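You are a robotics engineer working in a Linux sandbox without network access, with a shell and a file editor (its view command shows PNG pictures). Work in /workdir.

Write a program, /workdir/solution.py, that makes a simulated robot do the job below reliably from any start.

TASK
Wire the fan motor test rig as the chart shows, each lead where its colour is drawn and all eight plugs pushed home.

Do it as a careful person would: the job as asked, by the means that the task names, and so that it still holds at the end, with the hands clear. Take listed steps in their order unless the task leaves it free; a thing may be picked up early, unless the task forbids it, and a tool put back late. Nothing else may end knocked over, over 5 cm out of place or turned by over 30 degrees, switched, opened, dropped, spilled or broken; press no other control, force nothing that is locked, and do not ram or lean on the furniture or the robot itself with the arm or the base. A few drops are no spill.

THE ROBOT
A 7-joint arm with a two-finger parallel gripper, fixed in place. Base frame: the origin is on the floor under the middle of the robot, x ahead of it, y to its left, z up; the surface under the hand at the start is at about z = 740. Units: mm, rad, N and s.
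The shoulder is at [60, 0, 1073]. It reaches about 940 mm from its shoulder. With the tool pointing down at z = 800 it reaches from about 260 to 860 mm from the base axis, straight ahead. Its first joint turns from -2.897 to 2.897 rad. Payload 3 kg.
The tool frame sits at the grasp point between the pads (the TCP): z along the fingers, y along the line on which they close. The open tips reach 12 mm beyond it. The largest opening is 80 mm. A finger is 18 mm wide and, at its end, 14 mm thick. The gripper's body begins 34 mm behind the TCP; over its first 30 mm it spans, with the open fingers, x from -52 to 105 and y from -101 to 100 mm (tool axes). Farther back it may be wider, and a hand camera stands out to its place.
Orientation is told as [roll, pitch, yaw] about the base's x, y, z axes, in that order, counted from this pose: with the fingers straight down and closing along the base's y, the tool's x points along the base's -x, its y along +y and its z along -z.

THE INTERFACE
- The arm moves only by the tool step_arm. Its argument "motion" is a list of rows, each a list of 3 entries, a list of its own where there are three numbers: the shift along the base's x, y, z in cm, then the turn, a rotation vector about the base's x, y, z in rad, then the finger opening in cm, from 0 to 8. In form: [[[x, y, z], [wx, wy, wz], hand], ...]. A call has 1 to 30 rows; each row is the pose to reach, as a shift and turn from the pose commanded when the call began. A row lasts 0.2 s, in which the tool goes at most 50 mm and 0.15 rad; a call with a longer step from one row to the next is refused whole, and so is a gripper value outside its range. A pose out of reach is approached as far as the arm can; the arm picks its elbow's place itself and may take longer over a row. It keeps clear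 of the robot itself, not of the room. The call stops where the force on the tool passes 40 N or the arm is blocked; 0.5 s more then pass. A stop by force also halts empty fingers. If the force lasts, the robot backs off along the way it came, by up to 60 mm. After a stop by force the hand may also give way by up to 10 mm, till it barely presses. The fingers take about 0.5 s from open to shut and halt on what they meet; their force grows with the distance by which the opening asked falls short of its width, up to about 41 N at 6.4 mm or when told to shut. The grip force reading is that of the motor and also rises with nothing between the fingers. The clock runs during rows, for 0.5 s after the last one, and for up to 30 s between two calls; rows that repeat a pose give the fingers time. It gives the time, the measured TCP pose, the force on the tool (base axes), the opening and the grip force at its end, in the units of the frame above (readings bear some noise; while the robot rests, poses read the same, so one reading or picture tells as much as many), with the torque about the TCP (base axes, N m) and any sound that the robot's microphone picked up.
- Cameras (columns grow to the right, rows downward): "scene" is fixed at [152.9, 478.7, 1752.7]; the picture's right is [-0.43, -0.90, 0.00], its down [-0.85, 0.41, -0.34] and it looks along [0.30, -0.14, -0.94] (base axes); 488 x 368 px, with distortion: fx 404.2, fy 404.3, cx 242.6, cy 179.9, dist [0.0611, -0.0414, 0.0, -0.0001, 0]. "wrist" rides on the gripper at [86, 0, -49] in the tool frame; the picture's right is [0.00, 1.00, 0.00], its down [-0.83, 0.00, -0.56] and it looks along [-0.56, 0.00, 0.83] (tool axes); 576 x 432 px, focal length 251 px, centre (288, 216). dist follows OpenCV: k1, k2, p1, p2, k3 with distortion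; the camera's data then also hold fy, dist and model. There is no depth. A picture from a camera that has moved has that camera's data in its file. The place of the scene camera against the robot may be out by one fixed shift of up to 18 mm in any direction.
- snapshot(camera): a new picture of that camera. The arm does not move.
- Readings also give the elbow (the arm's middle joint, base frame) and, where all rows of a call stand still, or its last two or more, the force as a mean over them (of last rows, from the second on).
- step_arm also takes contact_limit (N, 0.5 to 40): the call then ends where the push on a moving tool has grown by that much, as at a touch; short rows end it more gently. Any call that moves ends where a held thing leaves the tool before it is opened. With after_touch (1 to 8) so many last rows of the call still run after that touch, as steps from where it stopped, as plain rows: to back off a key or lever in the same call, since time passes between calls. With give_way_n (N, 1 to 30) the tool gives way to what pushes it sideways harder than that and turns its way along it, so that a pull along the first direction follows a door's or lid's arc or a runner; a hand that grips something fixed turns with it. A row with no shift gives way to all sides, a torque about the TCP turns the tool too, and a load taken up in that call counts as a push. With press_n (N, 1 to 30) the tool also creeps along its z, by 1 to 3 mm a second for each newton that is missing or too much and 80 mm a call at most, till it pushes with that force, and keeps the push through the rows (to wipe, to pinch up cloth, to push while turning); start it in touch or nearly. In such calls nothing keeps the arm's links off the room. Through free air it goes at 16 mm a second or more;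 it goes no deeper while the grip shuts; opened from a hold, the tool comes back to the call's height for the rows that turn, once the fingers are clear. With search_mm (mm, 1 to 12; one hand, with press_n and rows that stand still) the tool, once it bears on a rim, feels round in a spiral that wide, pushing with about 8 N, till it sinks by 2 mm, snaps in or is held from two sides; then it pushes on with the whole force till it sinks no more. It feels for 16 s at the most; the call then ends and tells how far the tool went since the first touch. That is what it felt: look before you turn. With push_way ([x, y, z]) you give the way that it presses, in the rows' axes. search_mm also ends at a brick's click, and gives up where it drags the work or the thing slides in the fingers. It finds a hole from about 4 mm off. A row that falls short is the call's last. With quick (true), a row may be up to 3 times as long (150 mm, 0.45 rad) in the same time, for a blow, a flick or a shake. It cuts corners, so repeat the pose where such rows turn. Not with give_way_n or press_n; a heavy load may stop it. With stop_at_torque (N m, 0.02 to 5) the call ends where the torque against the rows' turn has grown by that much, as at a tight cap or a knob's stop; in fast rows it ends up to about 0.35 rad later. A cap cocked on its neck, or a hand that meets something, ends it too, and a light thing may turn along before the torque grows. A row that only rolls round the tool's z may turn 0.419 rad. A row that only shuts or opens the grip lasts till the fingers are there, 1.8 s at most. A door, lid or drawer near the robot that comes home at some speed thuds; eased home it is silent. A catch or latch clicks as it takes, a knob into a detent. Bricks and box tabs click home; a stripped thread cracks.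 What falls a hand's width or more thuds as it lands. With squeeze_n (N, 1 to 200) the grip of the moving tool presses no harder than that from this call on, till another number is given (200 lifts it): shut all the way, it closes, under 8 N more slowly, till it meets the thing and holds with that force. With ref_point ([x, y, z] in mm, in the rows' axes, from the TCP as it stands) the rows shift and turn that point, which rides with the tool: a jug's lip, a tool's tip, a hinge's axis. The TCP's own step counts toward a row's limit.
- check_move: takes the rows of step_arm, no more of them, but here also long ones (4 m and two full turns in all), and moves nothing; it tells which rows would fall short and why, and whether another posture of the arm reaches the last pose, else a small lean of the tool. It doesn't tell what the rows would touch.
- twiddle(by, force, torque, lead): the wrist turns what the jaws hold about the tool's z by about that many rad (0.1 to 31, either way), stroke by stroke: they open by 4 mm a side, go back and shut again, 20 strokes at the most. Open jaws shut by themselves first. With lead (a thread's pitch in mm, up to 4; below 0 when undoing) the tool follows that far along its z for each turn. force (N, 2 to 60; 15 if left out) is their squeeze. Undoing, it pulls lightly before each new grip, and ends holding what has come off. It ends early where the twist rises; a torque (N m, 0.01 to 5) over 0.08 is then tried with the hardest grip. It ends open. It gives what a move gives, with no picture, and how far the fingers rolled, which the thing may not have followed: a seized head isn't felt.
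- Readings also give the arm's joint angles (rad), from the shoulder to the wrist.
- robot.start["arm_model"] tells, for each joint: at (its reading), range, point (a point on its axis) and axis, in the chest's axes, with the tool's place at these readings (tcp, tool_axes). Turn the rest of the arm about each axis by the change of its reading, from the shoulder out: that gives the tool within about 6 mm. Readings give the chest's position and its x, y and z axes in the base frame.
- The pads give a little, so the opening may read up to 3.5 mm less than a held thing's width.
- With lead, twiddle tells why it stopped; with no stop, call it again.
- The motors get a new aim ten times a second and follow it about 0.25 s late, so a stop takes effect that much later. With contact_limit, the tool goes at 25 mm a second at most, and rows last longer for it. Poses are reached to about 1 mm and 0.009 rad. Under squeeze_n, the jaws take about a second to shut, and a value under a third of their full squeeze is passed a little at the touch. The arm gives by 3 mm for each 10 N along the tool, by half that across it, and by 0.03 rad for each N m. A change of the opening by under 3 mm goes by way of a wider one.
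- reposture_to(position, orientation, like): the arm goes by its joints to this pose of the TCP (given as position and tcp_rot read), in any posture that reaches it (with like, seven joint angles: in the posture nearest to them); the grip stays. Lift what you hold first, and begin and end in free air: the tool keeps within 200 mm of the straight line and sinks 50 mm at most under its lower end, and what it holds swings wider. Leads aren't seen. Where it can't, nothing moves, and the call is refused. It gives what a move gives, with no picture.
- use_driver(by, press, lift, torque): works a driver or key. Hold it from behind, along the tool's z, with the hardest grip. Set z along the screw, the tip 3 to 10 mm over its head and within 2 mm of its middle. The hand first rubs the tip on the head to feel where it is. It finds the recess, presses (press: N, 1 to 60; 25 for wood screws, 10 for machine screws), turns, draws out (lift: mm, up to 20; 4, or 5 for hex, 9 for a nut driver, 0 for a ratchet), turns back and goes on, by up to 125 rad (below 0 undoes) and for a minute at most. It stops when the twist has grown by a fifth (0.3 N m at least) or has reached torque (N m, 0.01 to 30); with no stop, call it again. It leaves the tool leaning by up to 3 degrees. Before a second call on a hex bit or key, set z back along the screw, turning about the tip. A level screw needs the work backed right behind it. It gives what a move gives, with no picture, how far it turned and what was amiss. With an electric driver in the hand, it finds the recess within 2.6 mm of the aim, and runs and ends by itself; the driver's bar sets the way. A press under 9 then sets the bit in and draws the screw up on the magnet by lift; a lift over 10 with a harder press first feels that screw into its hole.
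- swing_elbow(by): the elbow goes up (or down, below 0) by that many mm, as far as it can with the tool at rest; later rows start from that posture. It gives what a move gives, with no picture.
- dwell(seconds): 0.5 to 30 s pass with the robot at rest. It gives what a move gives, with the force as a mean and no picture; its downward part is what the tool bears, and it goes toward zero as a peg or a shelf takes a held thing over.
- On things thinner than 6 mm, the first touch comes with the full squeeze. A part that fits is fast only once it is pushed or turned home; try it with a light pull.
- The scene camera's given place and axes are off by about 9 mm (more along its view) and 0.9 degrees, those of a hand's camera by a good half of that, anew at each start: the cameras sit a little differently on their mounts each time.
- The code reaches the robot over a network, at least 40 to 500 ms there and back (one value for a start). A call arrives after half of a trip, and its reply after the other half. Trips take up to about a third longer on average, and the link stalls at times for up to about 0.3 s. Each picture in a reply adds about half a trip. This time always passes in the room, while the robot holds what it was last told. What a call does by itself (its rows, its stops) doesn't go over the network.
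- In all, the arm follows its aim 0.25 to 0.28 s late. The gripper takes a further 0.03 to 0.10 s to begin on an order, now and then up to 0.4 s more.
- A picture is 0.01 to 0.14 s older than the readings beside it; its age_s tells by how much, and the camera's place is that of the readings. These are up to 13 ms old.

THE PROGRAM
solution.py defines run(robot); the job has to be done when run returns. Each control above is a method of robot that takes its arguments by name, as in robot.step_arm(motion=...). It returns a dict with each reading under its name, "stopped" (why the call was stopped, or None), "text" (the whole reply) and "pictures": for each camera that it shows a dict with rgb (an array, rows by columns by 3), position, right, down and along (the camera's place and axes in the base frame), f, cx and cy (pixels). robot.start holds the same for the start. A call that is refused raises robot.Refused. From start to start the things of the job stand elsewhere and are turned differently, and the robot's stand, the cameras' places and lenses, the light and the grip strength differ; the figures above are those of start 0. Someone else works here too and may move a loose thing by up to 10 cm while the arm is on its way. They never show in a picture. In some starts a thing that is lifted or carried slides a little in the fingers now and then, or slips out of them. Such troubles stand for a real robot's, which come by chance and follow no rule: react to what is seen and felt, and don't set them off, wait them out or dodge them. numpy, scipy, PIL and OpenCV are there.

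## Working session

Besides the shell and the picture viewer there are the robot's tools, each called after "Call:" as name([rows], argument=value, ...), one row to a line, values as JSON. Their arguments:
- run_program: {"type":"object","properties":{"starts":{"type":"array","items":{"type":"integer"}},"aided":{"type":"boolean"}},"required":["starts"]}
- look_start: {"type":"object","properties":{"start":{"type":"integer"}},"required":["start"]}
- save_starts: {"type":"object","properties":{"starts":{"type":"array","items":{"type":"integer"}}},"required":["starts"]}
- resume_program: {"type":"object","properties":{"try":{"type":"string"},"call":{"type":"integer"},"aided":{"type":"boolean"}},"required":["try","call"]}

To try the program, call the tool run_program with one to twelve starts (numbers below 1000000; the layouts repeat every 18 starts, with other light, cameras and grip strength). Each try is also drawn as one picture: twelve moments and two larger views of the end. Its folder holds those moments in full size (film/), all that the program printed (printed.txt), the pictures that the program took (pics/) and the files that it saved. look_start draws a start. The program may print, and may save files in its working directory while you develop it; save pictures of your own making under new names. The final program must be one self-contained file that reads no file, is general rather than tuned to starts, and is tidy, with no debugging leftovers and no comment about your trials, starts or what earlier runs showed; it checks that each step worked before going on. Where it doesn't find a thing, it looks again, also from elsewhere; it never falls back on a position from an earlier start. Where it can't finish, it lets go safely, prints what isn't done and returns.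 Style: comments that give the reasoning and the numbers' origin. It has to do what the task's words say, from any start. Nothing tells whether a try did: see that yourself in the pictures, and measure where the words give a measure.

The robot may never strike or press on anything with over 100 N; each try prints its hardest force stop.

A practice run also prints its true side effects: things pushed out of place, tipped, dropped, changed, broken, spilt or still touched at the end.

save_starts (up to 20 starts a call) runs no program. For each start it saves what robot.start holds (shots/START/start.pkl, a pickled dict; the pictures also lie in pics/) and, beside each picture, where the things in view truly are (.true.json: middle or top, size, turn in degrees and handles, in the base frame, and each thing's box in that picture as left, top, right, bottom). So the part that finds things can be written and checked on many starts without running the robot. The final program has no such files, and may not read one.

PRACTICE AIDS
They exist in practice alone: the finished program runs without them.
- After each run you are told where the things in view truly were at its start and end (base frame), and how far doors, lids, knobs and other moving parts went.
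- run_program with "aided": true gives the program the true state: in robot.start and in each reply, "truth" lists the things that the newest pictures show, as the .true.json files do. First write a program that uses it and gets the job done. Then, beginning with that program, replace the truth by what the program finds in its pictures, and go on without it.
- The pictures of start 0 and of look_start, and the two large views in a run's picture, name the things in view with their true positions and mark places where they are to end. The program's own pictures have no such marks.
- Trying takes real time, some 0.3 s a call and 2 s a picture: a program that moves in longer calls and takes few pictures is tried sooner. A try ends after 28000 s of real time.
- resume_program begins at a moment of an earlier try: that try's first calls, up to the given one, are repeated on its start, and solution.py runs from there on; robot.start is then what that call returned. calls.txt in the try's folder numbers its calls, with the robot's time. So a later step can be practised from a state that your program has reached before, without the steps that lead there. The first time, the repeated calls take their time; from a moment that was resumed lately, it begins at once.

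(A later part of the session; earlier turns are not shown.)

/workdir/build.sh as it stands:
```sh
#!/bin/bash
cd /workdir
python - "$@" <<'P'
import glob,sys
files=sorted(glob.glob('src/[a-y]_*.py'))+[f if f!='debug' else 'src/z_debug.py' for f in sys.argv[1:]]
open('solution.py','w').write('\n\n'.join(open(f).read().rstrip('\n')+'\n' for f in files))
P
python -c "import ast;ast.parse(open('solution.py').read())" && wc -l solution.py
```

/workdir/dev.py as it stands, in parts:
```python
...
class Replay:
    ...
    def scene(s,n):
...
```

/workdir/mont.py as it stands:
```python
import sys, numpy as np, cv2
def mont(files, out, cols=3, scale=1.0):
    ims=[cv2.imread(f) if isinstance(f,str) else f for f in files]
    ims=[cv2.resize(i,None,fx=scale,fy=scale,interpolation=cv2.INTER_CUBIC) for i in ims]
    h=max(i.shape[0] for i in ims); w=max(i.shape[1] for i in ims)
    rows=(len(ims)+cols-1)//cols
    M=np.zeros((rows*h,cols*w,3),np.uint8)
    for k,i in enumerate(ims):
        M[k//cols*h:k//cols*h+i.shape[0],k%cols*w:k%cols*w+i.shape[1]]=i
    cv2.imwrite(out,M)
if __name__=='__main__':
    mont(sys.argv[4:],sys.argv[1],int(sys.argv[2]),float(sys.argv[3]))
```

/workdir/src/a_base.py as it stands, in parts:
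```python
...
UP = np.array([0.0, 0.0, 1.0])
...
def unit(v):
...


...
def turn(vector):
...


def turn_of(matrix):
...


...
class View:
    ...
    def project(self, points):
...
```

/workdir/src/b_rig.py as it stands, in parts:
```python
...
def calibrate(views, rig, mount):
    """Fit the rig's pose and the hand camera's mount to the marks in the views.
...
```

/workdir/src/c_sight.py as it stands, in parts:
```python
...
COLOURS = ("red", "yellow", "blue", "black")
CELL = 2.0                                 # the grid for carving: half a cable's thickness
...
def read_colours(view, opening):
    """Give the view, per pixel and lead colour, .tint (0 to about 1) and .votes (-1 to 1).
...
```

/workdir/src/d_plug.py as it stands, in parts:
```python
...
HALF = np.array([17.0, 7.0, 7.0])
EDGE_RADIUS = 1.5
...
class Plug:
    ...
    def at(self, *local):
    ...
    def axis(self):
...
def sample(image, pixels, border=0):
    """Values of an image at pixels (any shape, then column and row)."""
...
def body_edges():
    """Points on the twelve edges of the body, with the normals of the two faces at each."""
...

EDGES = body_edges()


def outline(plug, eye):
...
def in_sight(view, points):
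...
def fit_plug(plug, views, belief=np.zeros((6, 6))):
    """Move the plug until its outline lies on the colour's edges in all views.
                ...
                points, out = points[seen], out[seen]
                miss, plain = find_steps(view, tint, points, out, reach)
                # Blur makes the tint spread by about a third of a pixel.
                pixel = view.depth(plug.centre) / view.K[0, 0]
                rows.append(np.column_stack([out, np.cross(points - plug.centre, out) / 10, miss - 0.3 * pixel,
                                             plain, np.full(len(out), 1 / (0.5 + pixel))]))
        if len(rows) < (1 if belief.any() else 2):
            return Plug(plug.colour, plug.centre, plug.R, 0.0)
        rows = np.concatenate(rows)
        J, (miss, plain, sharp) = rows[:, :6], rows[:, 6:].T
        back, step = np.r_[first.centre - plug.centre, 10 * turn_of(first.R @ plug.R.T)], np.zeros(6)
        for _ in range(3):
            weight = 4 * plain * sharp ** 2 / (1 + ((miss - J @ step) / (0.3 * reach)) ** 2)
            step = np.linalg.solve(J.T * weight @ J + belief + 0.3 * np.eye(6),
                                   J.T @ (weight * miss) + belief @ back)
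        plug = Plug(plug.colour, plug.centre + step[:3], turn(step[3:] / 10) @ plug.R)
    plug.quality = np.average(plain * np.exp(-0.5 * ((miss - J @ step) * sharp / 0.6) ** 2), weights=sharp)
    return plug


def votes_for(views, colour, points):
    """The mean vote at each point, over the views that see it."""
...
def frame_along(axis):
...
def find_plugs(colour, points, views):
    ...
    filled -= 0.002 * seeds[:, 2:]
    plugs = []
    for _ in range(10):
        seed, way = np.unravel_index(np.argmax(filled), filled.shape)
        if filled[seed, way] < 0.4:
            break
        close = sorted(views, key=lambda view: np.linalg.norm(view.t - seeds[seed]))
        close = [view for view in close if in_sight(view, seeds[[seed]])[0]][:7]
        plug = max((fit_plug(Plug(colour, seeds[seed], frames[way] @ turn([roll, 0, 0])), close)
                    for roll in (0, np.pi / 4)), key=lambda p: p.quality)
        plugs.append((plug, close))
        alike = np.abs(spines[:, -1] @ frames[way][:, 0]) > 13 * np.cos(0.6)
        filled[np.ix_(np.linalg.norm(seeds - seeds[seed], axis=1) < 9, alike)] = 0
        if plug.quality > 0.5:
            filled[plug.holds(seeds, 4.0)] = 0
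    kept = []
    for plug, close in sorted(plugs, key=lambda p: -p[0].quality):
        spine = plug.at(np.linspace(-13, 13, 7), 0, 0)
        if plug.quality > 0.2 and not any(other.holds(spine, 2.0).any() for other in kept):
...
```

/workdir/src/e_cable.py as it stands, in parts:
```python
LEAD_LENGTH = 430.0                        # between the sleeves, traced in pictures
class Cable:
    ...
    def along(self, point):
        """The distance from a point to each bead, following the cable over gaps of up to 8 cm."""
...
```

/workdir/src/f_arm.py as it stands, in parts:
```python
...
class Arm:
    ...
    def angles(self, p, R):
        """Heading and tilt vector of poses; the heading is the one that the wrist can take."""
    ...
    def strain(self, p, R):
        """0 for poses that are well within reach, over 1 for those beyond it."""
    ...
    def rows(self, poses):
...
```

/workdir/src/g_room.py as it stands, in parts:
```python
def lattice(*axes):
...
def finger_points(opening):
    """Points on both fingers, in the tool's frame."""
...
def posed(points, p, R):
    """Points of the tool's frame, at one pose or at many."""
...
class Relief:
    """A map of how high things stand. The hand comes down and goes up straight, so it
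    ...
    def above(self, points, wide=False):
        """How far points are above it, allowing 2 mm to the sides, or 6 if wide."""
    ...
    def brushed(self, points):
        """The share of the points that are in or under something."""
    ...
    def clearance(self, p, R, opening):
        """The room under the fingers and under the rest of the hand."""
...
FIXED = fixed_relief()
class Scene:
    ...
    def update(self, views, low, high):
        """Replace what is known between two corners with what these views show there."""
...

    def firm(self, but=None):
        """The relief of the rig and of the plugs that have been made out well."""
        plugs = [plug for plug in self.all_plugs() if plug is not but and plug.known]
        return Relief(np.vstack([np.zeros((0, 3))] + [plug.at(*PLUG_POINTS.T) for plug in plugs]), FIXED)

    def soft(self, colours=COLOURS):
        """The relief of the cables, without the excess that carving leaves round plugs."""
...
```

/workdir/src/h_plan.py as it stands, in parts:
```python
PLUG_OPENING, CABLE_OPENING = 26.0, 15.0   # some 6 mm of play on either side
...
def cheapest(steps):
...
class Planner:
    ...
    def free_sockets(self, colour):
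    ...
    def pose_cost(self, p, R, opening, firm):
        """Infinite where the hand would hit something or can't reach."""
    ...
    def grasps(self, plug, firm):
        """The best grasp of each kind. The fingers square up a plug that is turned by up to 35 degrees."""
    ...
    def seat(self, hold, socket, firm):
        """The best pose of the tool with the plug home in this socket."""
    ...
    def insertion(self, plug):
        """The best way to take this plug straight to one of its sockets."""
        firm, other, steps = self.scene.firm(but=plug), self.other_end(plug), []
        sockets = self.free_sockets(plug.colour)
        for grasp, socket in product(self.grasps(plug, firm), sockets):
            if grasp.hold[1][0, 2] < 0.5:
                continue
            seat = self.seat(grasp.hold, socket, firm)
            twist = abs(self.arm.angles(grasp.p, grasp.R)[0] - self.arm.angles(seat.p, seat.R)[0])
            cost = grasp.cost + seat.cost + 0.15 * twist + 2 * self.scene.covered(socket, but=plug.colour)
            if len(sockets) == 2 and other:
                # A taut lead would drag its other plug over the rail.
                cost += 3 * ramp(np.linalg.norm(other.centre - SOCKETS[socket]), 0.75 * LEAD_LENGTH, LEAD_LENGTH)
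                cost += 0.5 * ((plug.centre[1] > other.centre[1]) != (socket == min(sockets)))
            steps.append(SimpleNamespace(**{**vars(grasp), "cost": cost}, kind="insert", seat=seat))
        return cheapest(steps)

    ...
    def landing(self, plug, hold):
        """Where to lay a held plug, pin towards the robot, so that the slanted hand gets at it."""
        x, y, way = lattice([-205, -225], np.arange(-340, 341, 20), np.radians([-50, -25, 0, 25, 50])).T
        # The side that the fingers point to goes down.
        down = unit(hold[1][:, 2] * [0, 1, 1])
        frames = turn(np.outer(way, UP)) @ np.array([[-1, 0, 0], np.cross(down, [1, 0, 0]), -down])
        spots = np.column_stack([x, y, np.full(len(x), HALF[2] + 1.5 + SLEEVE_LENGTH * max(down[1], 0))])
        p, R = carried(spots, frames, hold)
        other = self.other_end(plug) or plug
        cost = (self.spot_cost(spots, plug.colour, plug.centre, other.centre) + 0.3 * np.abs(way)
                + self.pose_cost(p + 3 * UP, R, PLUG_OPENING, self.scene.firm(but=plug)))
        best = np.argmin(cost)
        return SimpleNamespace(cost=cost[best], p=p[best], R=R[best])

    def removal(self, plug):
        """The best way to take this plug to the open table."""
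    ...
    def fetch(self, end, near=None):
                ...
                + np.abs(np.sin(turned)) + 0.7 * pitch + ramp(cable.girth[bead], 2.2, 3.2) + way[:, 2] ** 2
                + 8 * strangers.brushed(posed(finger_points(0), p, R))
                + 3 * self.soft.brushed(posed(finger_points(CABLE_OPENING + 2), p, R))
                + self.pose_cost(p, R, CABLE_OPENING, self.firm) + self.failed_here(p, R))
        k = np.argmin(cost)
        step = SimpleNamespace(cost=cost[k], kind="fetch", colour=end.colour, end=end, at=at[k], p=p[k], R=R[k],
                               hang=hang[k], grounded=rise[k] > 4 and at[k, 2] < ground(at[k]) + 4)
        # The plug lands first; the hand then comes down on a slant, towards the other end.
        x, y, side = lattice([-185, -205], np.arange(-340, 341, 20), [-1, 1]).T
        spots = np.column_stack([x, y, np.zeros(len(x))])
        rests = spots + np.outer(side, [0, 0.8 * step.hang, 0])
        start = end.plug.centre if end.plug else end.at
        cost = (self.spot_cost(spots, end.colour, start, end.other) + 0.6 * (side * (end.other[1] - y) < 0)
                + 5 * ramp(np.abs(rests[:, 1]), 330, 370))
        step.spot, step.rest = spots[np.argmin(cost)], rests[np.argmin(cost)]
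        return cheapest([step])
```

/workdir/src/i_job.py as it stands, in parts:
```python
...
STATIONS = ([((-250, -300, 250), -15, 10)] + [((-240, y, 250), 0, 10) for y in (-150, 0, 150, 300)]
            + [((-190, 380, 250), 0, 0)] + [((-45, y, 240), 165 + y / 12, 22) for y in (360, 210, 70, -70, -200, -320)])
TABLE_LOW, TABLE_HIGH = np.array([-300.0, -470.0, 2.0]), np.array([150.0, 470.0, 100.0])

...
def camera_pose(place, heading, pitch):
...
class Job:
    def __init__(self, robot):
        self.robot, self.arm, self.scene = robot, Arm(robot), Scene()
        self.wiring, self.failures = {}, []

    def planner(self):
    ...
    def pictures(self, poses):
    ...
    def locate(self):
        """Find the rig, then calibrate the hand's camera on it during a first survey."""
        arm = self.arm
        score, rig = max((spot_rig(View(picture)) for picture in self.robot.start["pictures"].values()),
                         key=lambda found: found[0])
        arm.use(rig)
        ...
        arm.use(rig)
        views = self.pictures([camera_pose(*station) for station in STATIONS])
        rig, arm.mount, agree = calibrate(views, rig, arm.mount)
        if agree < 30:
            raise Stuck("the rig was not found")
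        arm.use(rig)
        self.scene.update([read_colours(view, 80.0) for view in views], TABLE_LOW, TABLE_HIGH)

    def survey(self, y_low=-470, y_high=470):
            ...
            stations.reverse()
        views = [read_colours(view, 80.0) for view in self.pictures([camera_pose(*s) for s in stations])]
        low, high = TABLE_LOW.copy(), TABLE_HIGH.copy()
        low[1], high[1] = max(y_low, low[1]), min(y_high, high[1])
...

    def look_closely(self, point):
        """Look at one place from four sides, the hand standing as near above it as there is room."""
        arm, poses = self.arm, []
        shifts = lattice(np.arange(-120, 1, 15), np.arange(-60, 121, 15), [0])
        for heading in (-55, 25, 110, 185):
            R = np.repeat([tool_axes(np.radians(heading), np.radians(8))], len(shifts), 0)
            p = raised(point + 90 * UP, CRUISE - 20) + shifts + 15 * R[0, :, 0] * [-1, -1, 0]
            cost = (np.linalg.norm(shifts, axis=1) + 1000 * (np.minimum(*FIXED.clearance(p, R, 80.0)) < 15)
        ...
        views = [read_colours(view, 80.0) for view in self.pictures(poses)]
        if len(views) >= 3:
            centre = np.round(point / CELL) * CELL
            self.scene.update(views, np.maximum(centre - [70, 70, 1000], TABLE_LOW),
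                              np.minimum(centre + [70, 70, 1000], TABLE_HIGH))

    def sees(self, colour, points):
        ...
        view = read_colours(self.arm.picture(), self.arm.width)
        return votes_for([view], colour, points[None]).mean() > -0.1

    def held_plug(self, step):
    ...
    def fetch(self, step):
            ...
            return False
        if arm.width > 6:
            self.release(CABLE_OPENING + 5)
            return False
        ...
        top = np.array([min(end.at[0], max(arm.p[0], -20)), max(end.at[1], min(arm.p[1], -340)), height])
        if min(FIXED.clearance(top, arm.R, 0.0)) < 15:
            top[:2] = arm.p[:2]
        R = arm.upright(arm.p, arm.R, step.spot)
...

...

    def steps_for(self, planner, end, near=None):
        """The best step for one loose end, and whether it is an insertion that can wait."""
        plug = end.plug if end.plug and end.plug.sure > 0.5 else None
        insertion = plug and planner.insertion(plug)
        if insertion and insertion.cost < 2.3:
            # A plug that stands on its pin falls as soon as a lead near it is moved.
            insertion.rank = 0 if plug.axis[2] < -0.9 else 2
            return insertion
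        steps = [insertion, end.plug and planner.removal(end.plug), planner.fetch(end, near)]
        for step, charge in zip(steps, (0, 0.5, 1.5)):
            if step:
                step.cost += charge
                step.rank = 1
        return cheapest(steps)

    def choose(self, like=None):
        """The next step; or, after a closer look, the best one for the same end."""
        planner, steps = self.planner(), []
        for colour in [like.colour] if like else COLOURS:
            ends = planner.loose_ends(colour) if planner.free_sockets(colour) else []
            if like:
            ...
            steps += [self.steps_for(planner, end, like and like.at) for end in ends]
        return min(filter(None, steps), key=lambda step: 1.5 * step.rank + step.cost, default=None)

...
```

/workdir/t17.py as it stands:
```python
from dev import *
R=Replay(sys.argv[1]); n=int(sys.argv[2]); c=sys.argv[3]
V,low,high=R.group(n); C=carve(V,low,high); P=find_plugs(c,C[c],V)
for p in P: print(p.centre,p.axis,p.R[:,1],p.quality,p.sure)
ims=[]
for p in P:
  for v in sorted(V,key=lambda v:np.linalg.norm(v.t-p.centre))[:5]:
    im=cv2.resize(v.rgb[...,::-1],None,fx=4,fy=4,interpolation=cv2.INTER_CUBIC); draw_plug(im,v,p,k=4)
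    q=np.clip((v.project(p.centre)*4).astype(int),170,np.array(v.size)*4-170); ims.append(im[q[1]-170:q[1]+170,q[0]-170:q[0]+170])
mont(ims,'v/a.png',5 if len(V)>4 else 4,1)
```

View /workdir/v/a.png

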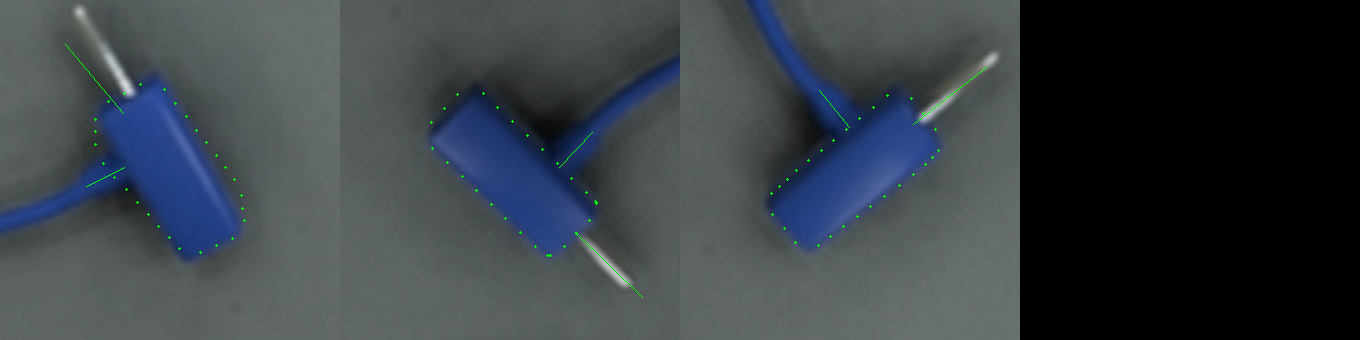

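```bash
cd /workdir && python - <<'E'
s=open('src/d_plug.py').read()
s=s.replace('''        rows = np.concatenate(rows)
        J, (miss, plain, sharp) = rows[:, :6], rows[:, 6:].T
        back, step = np.r_[first.centre - plug.centre, 10 * turn_of(first.R @ plug.R.T)], np.zeros(6)
        for _ in range(3):
            weight = 4 * plain * sharp ** 2 / (1 + ((miss - J @ step) / (0.3 * reach)) ** 2)
            step = np.linalg.solve(J.T * weight @ J + belief + 0.3 * np.eye(6),
                                   J.T @ (weight * miss) + belief @ back)
''','''        rows = np.concatenate(rows)
        J, (miss, plain, sharp) = rows[:, :6], rows[:, 6:].T
        back, step = np.r_[first.centre - plug.centre, 10 * turn_of(first.R @ plug.R.T)], np.zeros(6)
        # No corner can be below the table.
        corners = plug.at(*CORNERS.T)
        lift, depth = np.c_[np.tile(UP, (8, 1)), np.cross(corners - plug.centre, UP) / 10], EDGE_RADIUS - corners[:, 2]
        for _ in range(3):
            weight = 4 * plain * sharp ** 2 / (1 + ((miss - J @ step) / (0.3 * reach)) ** 2)
            push = 15.0 * (depth > lift @ step)
            step = np.linalg.solve(J.T * weight @ J + lift.T * push @ lift + belief + 0.3 * np.eye(6),
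                                   J.T @ (weight * miss) + lift.T @ (push * depth) + belief @ back)
''')
s=s.replace('''EDGES = body_edges()
''','''EDGES = body_edges()
CORNERS = np.array(list(product((-1, 1), repeat=3))) * (HALF - EDGE_RADIUS)
''')
s=s.replace('''        plug = max((fit_plug(Plug(colour, seeds[seed], frames[way] @ turn([roll, 0, 0])), close)
                    for roll in (0, np.pi / 4)), key=lambda p: p.quality)
''','''        starts = [Plug(colour, seeds[seed], frames[way] @ turn([roll, 0, 0])) for roll in (0, np.pi / 4)]
        if seeds[seed, 2] < 2 * HALF[2] + 2 and frames[way][2, 0] < 0.7:
            starts.append(Plug(colour, [*seeds[seed, :2], HALF[2]], frame_along(unit(frames[way][:, 0] * [1, 1, 0]))))
        plug = max((fit_plug(start, close) for start in starts), key=lambda p: p.quality)
''')
open('src/d_plug.py','w').write(s)

s=open('src/g_room.py').read()
s=s.replace('''    def firm(self, but=None):''','''    def buried(self, colour, beads):
        """Whether another loose lead lies across this one at any of these beads."""
        done = [plug.colour for plug in self.seated.values()]
        others = [points for name, points in self.clouds.items() if name != colour and done.count(name) < 2]
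        return bool(others) and len(beads) and (Relief(np.vstack(others)).above(beads) < -3).sum() > 1

    def firm(self, but=None):''').replace("return bool(others) and len(beads) and (Relief(np.vstack(others)).above(beads) < -3).sum() > 1","return (Relief(np.vstack([np.zeros((0, 3)), *others])).above(beads) < -3).sum() > 1")
open('src/g_room.py','w').write(s)

s=open('src/h_plan.py').read()
s=s.replace("x, y, way = lattice([-205, -225], np.arange(-340, 341, 20), np.radians([-50, -25, 0, 25, 50])).T","x, y, way = lattice([-230], np.arange(-340, 341, 20), np.radians([-20, 0, 20])).T")
s=s.replace("lattice([-185, -205], np.arange","lattice([-215], np.arange")
s=s.replace('''steps.append(SimpleNamespace(**{**vars(grasp), "cost": cost}, kind="insert", seat=seat))''','''steps.append(SimpleNamespace(**{**vars(grasp), "cost": cost}, kind="insert", seat=seat, grip=grasp.cost))''')
open('src/h_plan.py','w').write(s)

s=open('src/i_job.py').read()
s=s.replace("np.array([150.0, 470.0, 100.0])","np.array([150.0, 470.0, 124.0])")
s=s.replace("self.wiring, self.failures = {}, []","self.wiring, self.failures, self.views = {}, [], {}")
s=s.replace('''        views = self.pictures([camera_pose(*station) for station in STATIONS])
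        rig, arm.mount, agree = calibrate(views, rig, arm.mount)
''','''        self.visit(STATIONS[:6])
        aside = self.pictures([camera_pose((-110, 150, 240), 90, 10)])
        self.visit(STATIONS[6:])
        rig, arm.mount, agree = calibrate([over, *aside, *self.views.values()], rig, arm.mount)
''')
s=s.replace('''        self.scene.update([read_colours(view, 80.0) for view in views], TABLE_LOW, TABLE_HIGH)
''','''        self.scene.update([read_colours(view, 80.0) for view in self.views.values()], TABLE_LOW, TABLE_HIGH)

    def visit(self, stations):
        for station in stations:
            self.views.pop(station, None)
            for view in self.pictures([camera_pose(*station)]):
                self.views[station] = view
''')
s=s.replace('''        views = [read_colours(view, 80.0) for view in self.pictures([camera_pose(*s) for s in stations])]
        low, high''','''        self.visit(stations)
        views = [read_colours(self.views[station], 80.0) for station in stations if station in self.views]
        low, high''')
s=s.replace("for heading in (-55, 25, 110, 185):","for heading in (-60, 15, 95):").replace("from four sides","from three more sides").replace("CRUISE - 20) + shifts","CRUISE - 10) + shifts")
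s=s.replace('''        if len(views) >= 3:
            centre = np.round(point / CELL) * CELL
            self.scene.update(views, np.maximum(centre - [70, 70, 1000], TABLE_LOW),
                              np.minimum(centre + [70, 70, 1000], TABLE_HIGH))
''','''        views += [view for view in self.views.values() if abs(view.t[1] - point[1]) < 170]
        centre = np.round(point / CELL) * CELL
        self.scene.update(views, np.maximum(centre - [70, 70, 1000], TABLE_LOW),
                          np.minimum(centre + [70, 70, 1000], TABLE_HIGH))
''')
s=s.replace('''        return votes_for([view], colour, points[None]).mean() > -0.1
''','''        # Gloss and shadow hide much of a black lead, so some of the points have to do.
        votes = sample(cv2.dilate(view.votes, np.ones((9, 9), "u1")), view.project(points[None]))[0]
        seen = in_sight(view, points)
        return (votes[seen, COLOURS.index(colour)] > -0.2).sum() >= 0.25 * seen.sum()
''')
s=s.replace('''        if arm.width > 6:
''','''        # The cable reads about 2 mm; empty fingers read nothing.
        if not 0.7 < arm.width < 6:
''')
s=s.replace('''        if min(FIXED.clearance(top, arm.R, 0.0)) < 15:
''','''        if len(self.planner().free_sockets(step.colour)) == 1:
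            slack = np.sqrt(max((LEAD_LENGTH - step.hang - 30) ** 2 - (height - end.other[2]) ** 2, 80 ** 2))
            apart = top[:2] - end.other[:2]
            top[:2] = end.other[:2] + apart * min(1, slack / np.linalg.norm(apart))
        if min(FIXED.clearance(top, arm.R, 0.0)) < 15:
''')
a=s.index("    def steps_for"); b=s.index("    def choose")
s=s[:a]+'''    def steps_for(self, planner, end, near=None):
        """The best step for one loose end."""
        plug = end.plug
        insertion = planner.insertion(plug) if plug and plug.sure > 0.5 else None
        if insertion and insertion.grip < 1.8:
            # A plug that stands on its pin falls as soon as a lead near it is moved.
            insertion.cost -= 1.0 * (plug.axis[2] < -0.9)
            step = insertion
        else:
            steps = [insertion, plug and planner.removal(plug), planner.fetch(end, near)]
            for step, charge in zip(steps, (0, 1.5, 2.3)):
                if step:
                    step.cost += charge
            step = cheapest(steps)
        # The lead on top goes first, or it would be dragged along.
        if step:
            step.cost += 1.0 * self.scene.buried(end.colour, end.cable.beads[end.cable.along(end.at) < 280])
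        return step

'''+s[b:]
s=s.replace("return min(filter(None, steps), key=lambda step: 1.5 * step.rank + step.cost, default=None)","return cheapest(steps)")
open('src/i_job.py','w').write(s)
E
OMP_NUM_THREADS=1 python t17.py 012_15 166 blue; cat > t18.py <<'E'
from dev import *
R=Replay(sys.argv[1]); pl=R.scene(int(sys.argv[2])); arm=pl.arm
for plug in pl.scene.loose:
    if len(sys.argv)>3 and plug.colour!=sys.argv[3]: continue
    print(plug.colour,plug.centre,plug.axis,plug.R[:,1],'q%.2f s%.1f'%(plug.quality,plug.sure))
    firm=pl.scene.firm(but=plug)
    for g in pl.grasps(plug,firm):
        a=np.degrees(np.arccos(g.hold[1][0,2]))
        cab=[float(pl.soft.brushed(posed(finger_points(o),g.p,g.R))) for o in (0,PLUG_OPENING)]
        print('   a%d c%.2f h%d'%(round(a),g.cost,np.degrees(arm.angles(g.p,g.R)[0])),'cab',np.array(cab),'pose %.2f'%pl.pose_cost(g.p,g.R,PLUG_OPENING,firm),'strain %.2f'%arm.strain(g.p,g.R),[(s,round(float(x.cost),2),int(np.degrees(arm.angles(x.p,x.R)[0]))) for s in pl.free_sockets(plug.colour) for x in [pl.seat(g.hold,s,firm)]] if a<60 else '')
E
python t18.py 012_15 200 blue
```

```text
[-205.48 -199.69    7.  ] [-0.91  0.42 -0.  ] [-0.42 -0.91  0.  ] 0.6735677645804431 1.7571763200988166
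blue [-212.48 -367.61    7.  ] [-0.72 -0.69  0.  ] [ 0.69 -0.72 -0.  ] q0.76 s1.3
   a70 c1.85 h-136 cab [0.12 0.02] pose 0.76 strain 0.72 
   a42 c1.20 h43 cab [0.11 0.02] pose 0.21 strain 0.00 [(5, 0.46, -40), (6, 0.91, -30)]
   a48 c1.02 h43 cab [0.13 0.02] pose 0.01 strain 0.00 [(5, 0.46, -40), (6, 0.91, -30)]
   a55 c0.99 h43 cab [0.1  0.03] pose 0.00 strain 0.00 [(5, 0.63, -40), (6, 1.08, -30)]
   a70 c1.09 h43 cab [0.12 0.02] pose 0.00 strain 0.00 
   a90 c0.90 h43 cab [0.2  0.02] pose 0.00 strain 0.00 
blue [-206.34 -181.38    7.  ] [-0.89  0.46  0.  ] [-0.46 -0.89 -0.  ] q0.67 s1.6
   a70 c1.11 h152 cab [0.09 0.01] pose 0.36 strain 0.09 
   a90 c0.65 h152 cab [0.14 0.  ] pose 0.09 strain 0.09 
   a110 c0.87 h152 cab [0.1 0. ] pose 0.09 strain 0.09 
   a70 c0.75 h-27 cab [0.09 0.01] pose 0.00 strain 0.00 
   a90 c0.56 h-27 cab [0.14 0.  ] pose 0.00 strain 0.00 
   a110 c0.78 h-27 cab [0.1 0. ] pose 0.00 strain 0.00 
```

```bash
cd /workdir
./build.sh debug
```

```text
1612 solution.py
```

Call:
run_program(starts=[0,1,2,3,5,6,8,10,13,15], aided=true)

```text
start 0: the program ran to its end; ended at 3779 s after 1992 calls; force stops 0; side effects: rig red lead a on the floor; rig red lead b on the floor; picture: runs/013_start0/film.png
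truly, at the start (base frame, mm): red test lead middle [305.0, 566.0, 760.0]; red plug middle [276.0, 709.0, 747.0], turned -123.0 degrees; red plug middle [395.0, 572.0, 747.0], turned -53.0 degrees; yellow test lead middle [353.0, 519.0, 755.0]; yellow plug middle [278.0, 662.0, 748.0], turned -51.0 degrees; yellow plug middle [446.0, 522.0, 747.0], turned 28.0 degrees; blue test lead middle [774.0, 255.0, 783.0]; blue plug middle [821.0, 161.0, 747.0], turned -85.0 degrees; blue plug middle [714.0, 253.0, 747.0], turned -134.0 degrees; black test lead middle [562.0, 412.0, 783.0]; black plug middle [612.0, 368.0, 747.0], turned 79.0 degrees; black plug middle [550.0, 442.0, 766.0], turned 144.0 degrees
truly, at the end (base frame, mm): red test lead middle [443.0, 207.0, 14.0]; red plug middle [344.0, 278.0, 8.0], turned 169.0 degrees; red plug middle [360.0, 182.0, 9.0], turned 178.0 degrees; yellow test lead middle [286.0, 330.0, 723.0]; yellow plug middle [251.0, 452.0, 747.0], turned 99.0 degrees; yellow plug middle [419.0, 282.0, 747.0], turned -58.0 degrees; blue test lead middle [512.0, 142.0, 719.0]; blue plug middle [472.0, 138.0, 678.0], turned -106.0 degrees; black test lead middle [562.0, 412.0, 783.0]; black plug middle [612.0, 368.0, 747.0], turned 79.0 degrees; black plug middle [550.0, 442.0, 766.0], turned 144.0 degrees
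Not done: too many attempts
seated 0 Fred Mred!78 Mred Ired!164 Ired!215 Fyel Fred Myel Mred Ired!426 Ired!479 Iyel!530 Mred Iyel!623 Mred Iyel!696 Mred Ired!794 Ired!843 Ired!915 Mred Fred Mred Ired!1084 Fblu Fyel Mred Myel Fyel Iyel!1355 Myel Myel Fyel Myel Myel Fyel Iyel!1662 Fyel Myel Fyel Myel Fyel Iyel!1926 Myel | calls 1992 sim 3779 real 3822

start 1: the program ran to its end; ended at 3666 s after 1887 calls; force stops 0; side effects: rig blue lead a on the floor; rig blue lead b on the floor; picture: runs/013_start1/film.png
truly, at the start (base frame, mm): red test lead middle [139.0, 456.0, 739.0]; red plug middle [152.0, 494.0, 747.0], turned 136.0 degrees; red plug middle [192.0, 514.0, 748.0], turned 113.0 degrees; yellow test lead middle [308.0, 556.0, 767.0]; yellow plug middle [287.0, 681.0, 747.0], turned 98.0 degrees; yellow plug middle [409.0, 436.0, 770.0], turned -45.0 degrees; blue test lead middle [797.0, 271.0, 750.0]; blue plug middle [718.0, 225.0, 747.0], turned -68.0 degrees; blue plug middle [753.0, 165.0, 747.0], turned -139.0 degrees; black test lead middle [481.0, 328.0, 755.0]; black plug middle [471.0, 433.0, 749.0], turned 137.0 degrees; black plug middle [583.0, 322.0, 752.0], turned -137.0 degrees
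truly, at the end (base frame, mm): red test lead middle [189.0, 538.0, 763.0]; red plug middle [216.0, 567.0, 749.0], turned 0.0 degrees; red plug middle [133.0, 609.0, 747.0], turned -167.0 degrees; yellow test lead middle [395.0, 412.0, 781.0]; yellow plug middle [313.0, 358.0, 759.0], turned -169.0 degrees; yellow plug middle [538.0, 428.0, 800.0], turned -47.0 degrees; blue test lead middle [557.0, -54.0, 23.0]; black test lead middle [462.0, 93.0, 639.0]; black plug middle [485.0, 166.0, 749.0], turned -69.0 degrees; black plug middle [458.0, 77.0, 460.0], turned 27.0 degrees; wiring chart middle [693.0, 634.0, 890.0], turned -50.0 degrees
Not done: too many attempts
seated 1 Fyel Iyel!85 Fred Mred Ired!208 Ired!261 Ired!316 Ired!365 Ired!417 Ired!467 Mred Ired!556 Mred Fbla Ired!692 Mred Fyel Fbla Ibla!856 Ibla!913 Mblu Fyel Fbla Mbla Fblu Iblu!1167 Mbla!1194 Iyel!1250 Myel Iyel Fbla Fbla!1428 Fbla Fbla!1507 Fbla Fbla Fbla Fbla Fbla!1730 Fbla!1770 Fbla!1810 Fred | calls 1887 sim 3665 real 3597

start 2: the program ran to its end; ended at 3583 s after 1652 calls; force stops 0; side effects: none; picture: runs/013_start2/film.png
truly, at the start (base frame, mm): red test lead middle [385.0, 439.0, 772.0]; red plug middle [443.0, 504.0, 771.0], turned -153.0 degrees; red plug middle [379.0, 509.0, 769.0], turned 75.0 degrees; yellow test lead middle [503.0, 278.0, 754.0]; yellow plug middle [429.0, 416.0, 770.0], turned -45.0 degrees; yellow plug middle [685.0, 219.0, 747.0], turned -156.0 degrees; blue test lead middle [726.0, 67.0, 749.0]; blue plug middle [796.0, 92.0, 747.0], turned 17.0 degrees; blue plug middle [840.0, 65.0, 754.0], turned -163.0 degrees; black test lead middle [637.0, 186.0, 757.0]; black plug middle [657.0, 267.0, 748.0], turned -120.0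 degrees; black plug middle [768.0, 125.0, 747.0], turned -177.0 degrees
truly, at the end (base frame, mm): red test lead middle [461.0, 496.0, 827.0]; red plug middle [504.0, 474.0, 800.0], turned 144.0 degrees; red plug middle [425.0, 541.0, 802.0], turned -13.0 degrees; yellow test lead middle [436.0, 338.0, 760.0]; yellow plug middle [607.0, 358.0, 800.0], turned -64.0 degrees; yellow plug middle [416.0, 356.0, 753.0], turned 132.0 degrees; blue test lead middle [708.0, 193.0, 787.0]; blue plug middle [647.0, 324.0, 800.0], turned 35.0 degrees; blue plug middle [716.0, 250.0, 800.0], turned -26.0 degrees; black test lead middle [553.0, 4.0, 560.0]; black plug middle [537.0, -5.0, 366.0], turned 124.0 degrees; black plug middle [548.0, 36.0, 752.0], turned 120.0 degrees
Not done: too many attempts
seated 5 Ired!57 Ired Iyel Fblu Iblu Fred!257 Fred!291 Fred Mred Ired!411 Ired!462 Mred Fred Ired!569 Fred Fred Fred Fred Fred Fred Fred Fred Fred Fred Fred Ired!1015 Mred Ired Fbla Iblu!1160 Mblu Mblu Mblu Iblu Mbla Ibla!1397 Mbla!1432 Fbla!1466 Fbla!1500 Fyel Fbla Mbla | calls 1652 sim 3582 real 3129

start 3: the program ran to its end; ended at 3396 s after 1835 calls; force stops 0; side effects: none; picture: runs/013_start3/film.png
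truly, at the start (base frame, mm): red test lead middle [325.0, 463.0, 762.0]; red plug middle [476.0, 431.0, 747.0], turned 26.0 degrees; red plug middle [244.0, 557.0, 748.0], turned 167.0 degrees; yellow test lead middle [487.0, 358.0, 768.0]; yellow plug middle [546.0, 346.0, 773.0], turned 107.0 degrees; yellow plug middle [527.0, 371.0, 764.0], turned 113.0 degrees; blue test lead middle [718.0, 93.0, 747.0]; blue plug middle [780.0, 61.0, 748.0], turned 97.0 degrees; blue plug middle [800.0, 92.0, 749.0], turned 53.0 degrees; black test lead middle [662.0, 179.0, 761.0]; black plug middle [705.0, 67.0, 753.0], turned -131.0 degrees; black plug middle [593.0, 302.0, 747.0], turned -144.0 degrees
truly, at the end (base frame, mm): red test lead middle [441.0, 455.0, 809.0]; red plug middle [497.0, 470.0, 800.0], turned -93.0 degrees; red plug middle [427.0, 541.0, 800.0], turned 1.0 degrees; yellow test lead middle [336.0, 427.0, 764.0]; yellow plug middle [266.0, 412.0, 747.0], turned -173.0 degrees; yellow plug middle [404.0, 492.0, 753.0], turned 41.0 degrees; blue test lead middle [718.0, 93.0, 747.0]; blue plug middle [780.0, 61.0, 748.0], turned 97.0 degrees; blue plug middle [800.0, 92.0, 749.0], turned 53.0 degrees; black test lead middle [662.0, 179.0, 761.0]; black plug middle [705.0, 67.0, 753.0], turned -131.0 degrees; black plug middle [593.0, 302.0, 747.0], turned -144.0 degrees; wiring chart middle [751.0, 550.0, 890.0], turned -44.0 degrees
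Not done: too many attempts
seated 2 Iyel!57 Ired!83 Mred Ired!173 Ired Fred Ired!285 Mred Mred!358 Mred Mred Mred Mred Fyel Mred Fred Fblu!657 Myel Iyel!737 Iyel!788 Myel Myel Iyel!913 Myel Myel Myel Myel Myel Myel Myel Myel Myel Myel Ired Fyel Iyel!1481 Myel Myel Fyel Myel Myel Myel Fyel Fyel | calls 1835 sim 3396 real 3233

start 5: the program ran to its end; ended at 3712 s after 1806 calls; force stops 1, the hardest at 40 N; side effects: none; picture: runs/013_start5/film.png
truly, at the start (base frame, mm): red test lead middle [249.0, 591.0, 747.0]; red plug middle [226.0, 674.0, 747.0], turned 102.0 degrees; red plug middle [233.0, 714.0, 747.0], turned -67.0 degrees; yellow test lead middle [444.0, 574.0, 784.0]; yellow plug middle [347.0, 681.0, 747.0], turned -76.0 degrees; yellow plug middle [565.0, 442.0, 766.0], turned 117.0 degrees; blue test lead middle [613.0, 277.0, 759.0]; blue plug middle [680.0, 356.0, 750.0], turned -65.0 degrees; blue plug middle [699.0, 271.0, 752.0], turned -155.0 degrees; black test lead middle [819.0, 91.0, 776.0]; black plug middle [843.0, 155.0, 747.0], turned 170.0 degrees; black plug middle [788.0, 161.0, 747.0], turned -26.0 degrees
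truly, at the end (base frame, mm): red test lead middle [210.0, 446.0, 525.0]; red plug middle [199.0, 424.0, 743.0], turned 5.0 degrees; yellow test lead middle [453.0, 378.0, 764.0]; yellow plug middle [409.0, 449.0, 750.0], turned 67.0 degrees; yellow plug middle [471.0, 259.0, 748.0], turned 7.0 degrees; blue test lead middle [512.0, 383.0, 772.0]; blue plug middle [358.0, 436.0, 753.0], turned -49.0 degrees; black test lead middle [511.0, 196.0, 771.0]; black plug middle [562.0, 146.0, 747.0], turned 92.0 degrees; black plug middle [537.0, 284.0, 754.0], turned -72.0 degrees
Not done: too many attempts
seated 0 Iyel!60 Fred Mred!132 Mred!162 Fyel Fred Ired!291 Myel!325 Ired!379 Ired!428 Mred Ired!517 Ired!566 Ired!615 Mred Fred Mred Fred Mred!784 Fred Fyel Fbla!890 Fyel Iyel!975 Mbla Fyel Fblu Iyel!1153 Mblu!1197 Fbla Fbla Mbla Mbla Mbla Ibla!1480 Mbla Mbla Iblu!1611 Fbla Iblu!1698 Mbla!1737 Mbla | calls 1806 sim 3711 real 3577

start 6: the program ran to its end; ended at 3598 s after 1922 calls; force stops 1, the hardest at 40 N; side effects: rig yellow lead a on the floor; rig yellow lead b on the floor; picture: runs/013_start6/film.png
truly, at the start (base frame, mm): red test lead middle [311.0, 472.0, 765.0]; red plug middle [405.0, 429.0, 766.0], turned -74.0 degrees; red plug middle [294.0, 541.0, 747.0], turned -129.0 degrees; yellow test lead middle [353.0, 361.0, 755.0]; yellow plug middle [372.0, 500.0, 766.0], turned -5.0 degrees; yellow plug middle [494.0, 342.0, 766.0], turned -48.0 degrees; blue test lead middle [601.0, 108.0, 753.0]; blue plug middle [709.0, 120.0, 748.0], turned -130.0 degrees; blue plug middle [628.0, 174.0, 770.0], turned -45.0 degrees; black test lead middle [449.0, 247.0, 755.0]; black plug middle [471.0, 303.0, 770.0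], turned -45.0 degrees; black plug middle [563.0, 262.0, 767.0], turned 171.0 degrees
truly, at the end (base frame, mm): red test lead middle [310.0, 451.0, 796.0]; red plug middle [426.0, 471.0, 802.0], turned -102.0 degrees; red plug middle [300.0, 386.0, 751.0], turned 5.0 degrees; blue test lead middle [566.0, 251.0, 782.0]; blue plug middle [650.0, 250.0, 800.0], turned 35.0 degrees; blue plug middle [570.0, 324.0, 800.0], turned -45.0 degrees; black test lead middle [380.0, 279.0, 771.0]; black plug middle [462.0, 433.0, 801.0], turned -13.0 degrees; black plug middle [412.0, 150.0, 750.0], turned -65.0 degrees; wiring chart middle [737.0, 519.0, 890.0], turned -39.0 degrees
Not done: too many attempts
seated 4 Iblu Iyel!80 Fbla Ired Ibla Fyel Fyel Mblu Iblu Fyel Iyel!478 Fyel Iyel!574 Iyel!627 Myel!668 Myel!702 Fyel Iyel!766 Myel Iyel!853 Fbla!894 Mbla Fbla Fbla Ibla!1084 Mbla Mbla Mbla Mbla Mbla Mbla Fbla Fred!1435 Fred!1469 Fred!1504 Fred!1539 Fred!1574 Fred!1608 Fred!1643 Iyel!1707 Iyel!1762 Myel Myel Ibla!1897 | calls 1922 sim 3597 real 3676

start 8: the program ran to its end; ended at 3440 s after 1783 calls; force stops 0; side effects: rig red lead a on the floor; rig red lead b on the floor; picture: runs/013_start8/film.png
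truly, at the start (base frame, mm): red test lead middle [373.0, 583.0, 754.0]; red plug middle [410.0, 603.0, 747.0], turned -34.0 degrees; red plug middle [451.0, 648.0, 747.0], turned -16.0 degrees; yellow test lead middle [621.0, 293.0, 780.0]; yellow plug middle [723.0, 268.0, 766.0], turned 30.0 degrees; yellow plug middle [626.0, 261.0, 770.0], turned 138.0 degrees; blue test lead middle [738.0, 78.0, 757.0]; blue plug middle [824.0, 72.0, 747.0], turned 161.0 degrees; blue plug middle [730.0, 148.0, 770.0], turned -45.0 degrees; black test lead middle [710.0, 138.0, 764.0]; black plug middle [774.0, 127.0, 747.0], turned 178.0 degrees; black plug middle [718.0, 180.0, 748.0], turned -10.0 degrees
truly, at the end (base frame, mm): yellow test lead middle [645.0, 334.0, 794.0]; yellow plug middle [731.0, 275.0, 751.0], turned -16.0 degrees; yellow plug middle [650.0, 328.0, 800.0], turned 145.0 degrees; blue test lead middle [612.0, 152.0, 771.0]; blue plug middle [593.0, 48.0, 747.0], turned 87.0 degrees; blue plug middle [676.0, 289.0, 800.0], turned -47.0 degrees; black test lead middle [457.0, 147.0, 752.0]; black plug middle [410.0, 225.0, 754.0], turned 56.0 degrees; black plug middle [483.0, 169.0, 747.0], turned 26.0 degrees
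Not done: too many attempts
seated 2 Iyel Iblu Fred Mred Mred Ired!265 Mred Mred Mred Fred Ired!464 Mred Ired!555 Mred Mred Mred Fred!704 Fred Mred Ired!830 Mred!859 Fred Ired!921 Fred Mred Mred Ired!1080 Ired!1133 Ired!1187 Fblu!1219 Fbla!1254 Fbla Iblu!1312 Fblu Mbla Ibla!1437 Fbla Mbla Fblu Fblu Iblu!1631 Mblu Mblu Mblu Mblu | calls 1783 sim 3439 real 3246

start 10: the program ran to its end; ended at 3243 s after 1645 calls; force stops 0; side effects: none; picture: runs/013_start10/film.png
truly, at the start (base frame, mm): red test lead middle [558.0, -47.0, 768.0]; red plug middle [542.0, -55.0, 771.0], turned 23.0 degrees; red plug middle [591.0, -184.0, 747.0], turned 61.0 degrees; yellow test lead middle [575.0, -251.0, 764.0]; yellow plug middle [585.0, -403.0, 747.0], turned -3.0 degrees; yellow plug middle [582.0, -128.0, 769.0], turned 82.0 degrees; blue test lead middle [496.0, -372.0, 755.0]; blue plug middle [588.0, -215.0, 766.0], turned 78.0 degrees; blue plug middle [502.0, -524.0, 747.0], turned 173.0 degrees; black test lead middle [525.0, -257.0, 763.0]; black plug middle [577.0, -336.0, 770.0], turned 74.0 degrees; black plug middle [548.0, -291.0, 770.0], turned -90.0 degrees
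truly, at the end (base frame, mm): red test lead middle [633.0, -41.0, 778.0]; red plug middle [633.0, 36.0, 800.0], turned -116.0 degrees; red plug middle [589.0, -175.0, 747.0], turned 15.0 degrees; yellow test lead middle [464.0, -285.0, 762.0]; yellow plug middle [597.0, -298.0, 748.0], turned 85.0 degrees; yellow plug middle [427.0, -265.0, 747.0], turned -73.0 degrees; blue test lead middle [499.0, -399.0, 776.0]; blue plug middle [634.0, -277.0, 800.0], turned -47.0 degrees; blue plug middle [529.0, -507.0, 747.0], turned 142.0 degrees; black test lead middle [387.0, -290.0, 754.0]; black plug middle [396.0, -402.0, 747.0], turned 74.0 degrees; black plug middle [351.0, -252.0, 748.0], turned 0.0 degrees; wiring chart middle [894.0, -218.0, 890.0], turned -86.0 degrees
Not done: too many attempts
seated 2 Ibla!59 Iblu Mblu Mblu Iblu!213 Fbla Mbla Ired Mblu!378 Fblu!408 Fblu Mblu Mbla Ibla!572 Mbla Fbla Fblu Mbla Fbla Fbla Mbla Fbla Mbla Fbla Fbla Fbla!1025 Fbla Mblu Fbla Fbla!1177 Fbla Fbla Fbla!1300 Mbla Ibla!1389 Fbla Fyel Fyel Myel Ibla!1593 Fblu!1630 | calls 1645 sim 3242 real 3317

start 13: the program ran to its end; ended at 3660 s after 1804 calls; force stops 0; side effects: none; picture: runs/013_start13/film.png
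truly, at the start (base frame, mm): red test lead middle [344.0, 555.0, 754.0]; red plug middle [392.0, 665.0, 747.0], turned 87.0 degrees; red plug middle [450.0, 535.0, 766.0], turned -134.0 degrees; yellow test lead middle [430.0, 382.0, 755.0]; yellow plug middle [494.0, 484.0, 749.0], turned -131.0 degrees; yellow plug middle [515.0, 401.0, 770.0], turned -45.0 degrees; blue test lead middle [719.0, 126.0, 759.0]; blue plug middle [790.0, 114.0, 747.0], turned 139.0 degrees; blue plug middle [687.0, 285.0, 750.0], turned -131.0 degrees; black test lead middle [620.0, 284.0, 763.0]; black plug middle [591.0, 391.0, 754.0], turned 121.0 degrees; black plug middle [703.0, 321.0, 766.0], turned -94.0 degrees
truly, at the end (base frame, mm): red test lead middle [424.0, 405.0, 765.0]; red plug middle [285.0, 433.0, 747.0], turned -3.0 degrees; red plug middle [532.0, 506.0, 800.0], turned -93.0 degrees; yellow test lead middle [361.0, 311.0, 752.0]; yellow plug middle [454.0, 337.0, 747.0], turned 17.0 degrees; yellow plug middle [409.0, 364.0, 755.0], turned -40.0 degrees; blue test lead middle [602.0, 155.0, 758.0]; blue plug middle [627.0, 99.0, 747.0], turned 93.0 degrees; blue plug middle [692.0, 286.0, 749.0], turned -153.0 degrees; black test lead middle [638.0, 193.0, 762.0]; black plug middle [549.0, 217.0, 747.0], turned 36.0 degrees; black plug middle [695.0, 315.0, 753.0], turned -87.0 degrees; wiring chart middle [735.0, 674.0, 890.0], turned -51.0 degrees
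Not done: too many attempts
seated 2 Iyel!74 Ired Iyel Mblu Fred Mred Ired!336 Fyel Ired!425 Myel Myel Myel Iblu!591 Mred Mred Myel Myel Mred Myel Mred Mred Ired!942 Mred Fred Mred Fred Mred Mred Mred!1226 Fred Mred Fred Mred Myel Iyel!1467 Iyel!1518 Myel Fyel Fyel Iyel!1670 Fbla Fyel Iyel!1785 | calls 1804 sim 3659 real 3561

start 15: the program ran to its end; ended at 3232 s after 1678 calls; force stops 1, the hardest at 40 N; side effects: none; picture: runs/013_start15/film.png
truly, at the start (base frame, mm): red test lead middle [371.0, 555.0, 760.0]; red plug middle [319.0, 719.0, 747.0], turned -71.0 degrees; red plug middle [530.0, 443.0, 748.0], turned -166.0 degrees; yellow test lead middle [336.0, 524.0, 750.0]; yellow plug middle [189.0, 674.0, 747.0], turned 145.0 degrees; yellow plug middle [465.0, 496.0, 768.0], turned 56.0 degrees; blue test lead middle [651.0, 52.0, 753.0]; blue plug middle [654.0, 82.0, 747.0], turned -164.0 degrees; blue plug middle [698.0, 156.0, 747.0], turned 132.0 degrees; black test lead middle [445.0, 285.0, 745.0]; black plug middle [440.0, 387.0, 747.0], turned 92.0 degrees; black plug middle [493.0, 381.0, 747.0], turned 11.0 degrees
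truly, at the end (base frame, mm): red test lead middle [243.0, 363.0, 573.0]; red plug middle [262.0, 416.0, 756.0], turned 132.0 degrees; yellow test lead middle [471.0, 137.0, 731.0]; yellow plug middle [390.0, 324.0, 747.0], turned 119.0 degrees; yellow plug middle [599.0, 80.0, 747.0], turned 89.0 degrees; blue test lead middle [621.0, 51.0, 745.0]; blue plug middle [667.0, 87.0, 747.0], turned 172.0 degrees; blue plug middle [524.0, 178.0, 747.0], turned -61.0 degrees; black test lead middle [498.0, 249.0, 750.0]; black plug middle [396.0, 250.0, 747.0], turned 18.0 degrees; black plug middle [479.0, 188.0, 753.0], turned 28.0 degrees; wiring chart middle [762.0, 632.0, 890.0], turned -39.0 degrees
Not done: too many attempts
seated 0 Iyel!59 Iyel!130 Mbla Ibla!228 Mbla Ibla!323 Ibla!360 Mbla!397 Fred!429 Fbla Fbla Ibla!562 Fred Mred Mred Mred Mred Mred Mred Mred Mred Ired!946 Mred Mred Mred Mred Ired!1124 Fred Fred Mred Fred Fred Mred!1331 Mred!1361 Fred Mred Ired!1457 Mred!1487 Fbla Fbla Fbla Mred!1632 Mblu | calls 1678 sim 3231 real 3106
```

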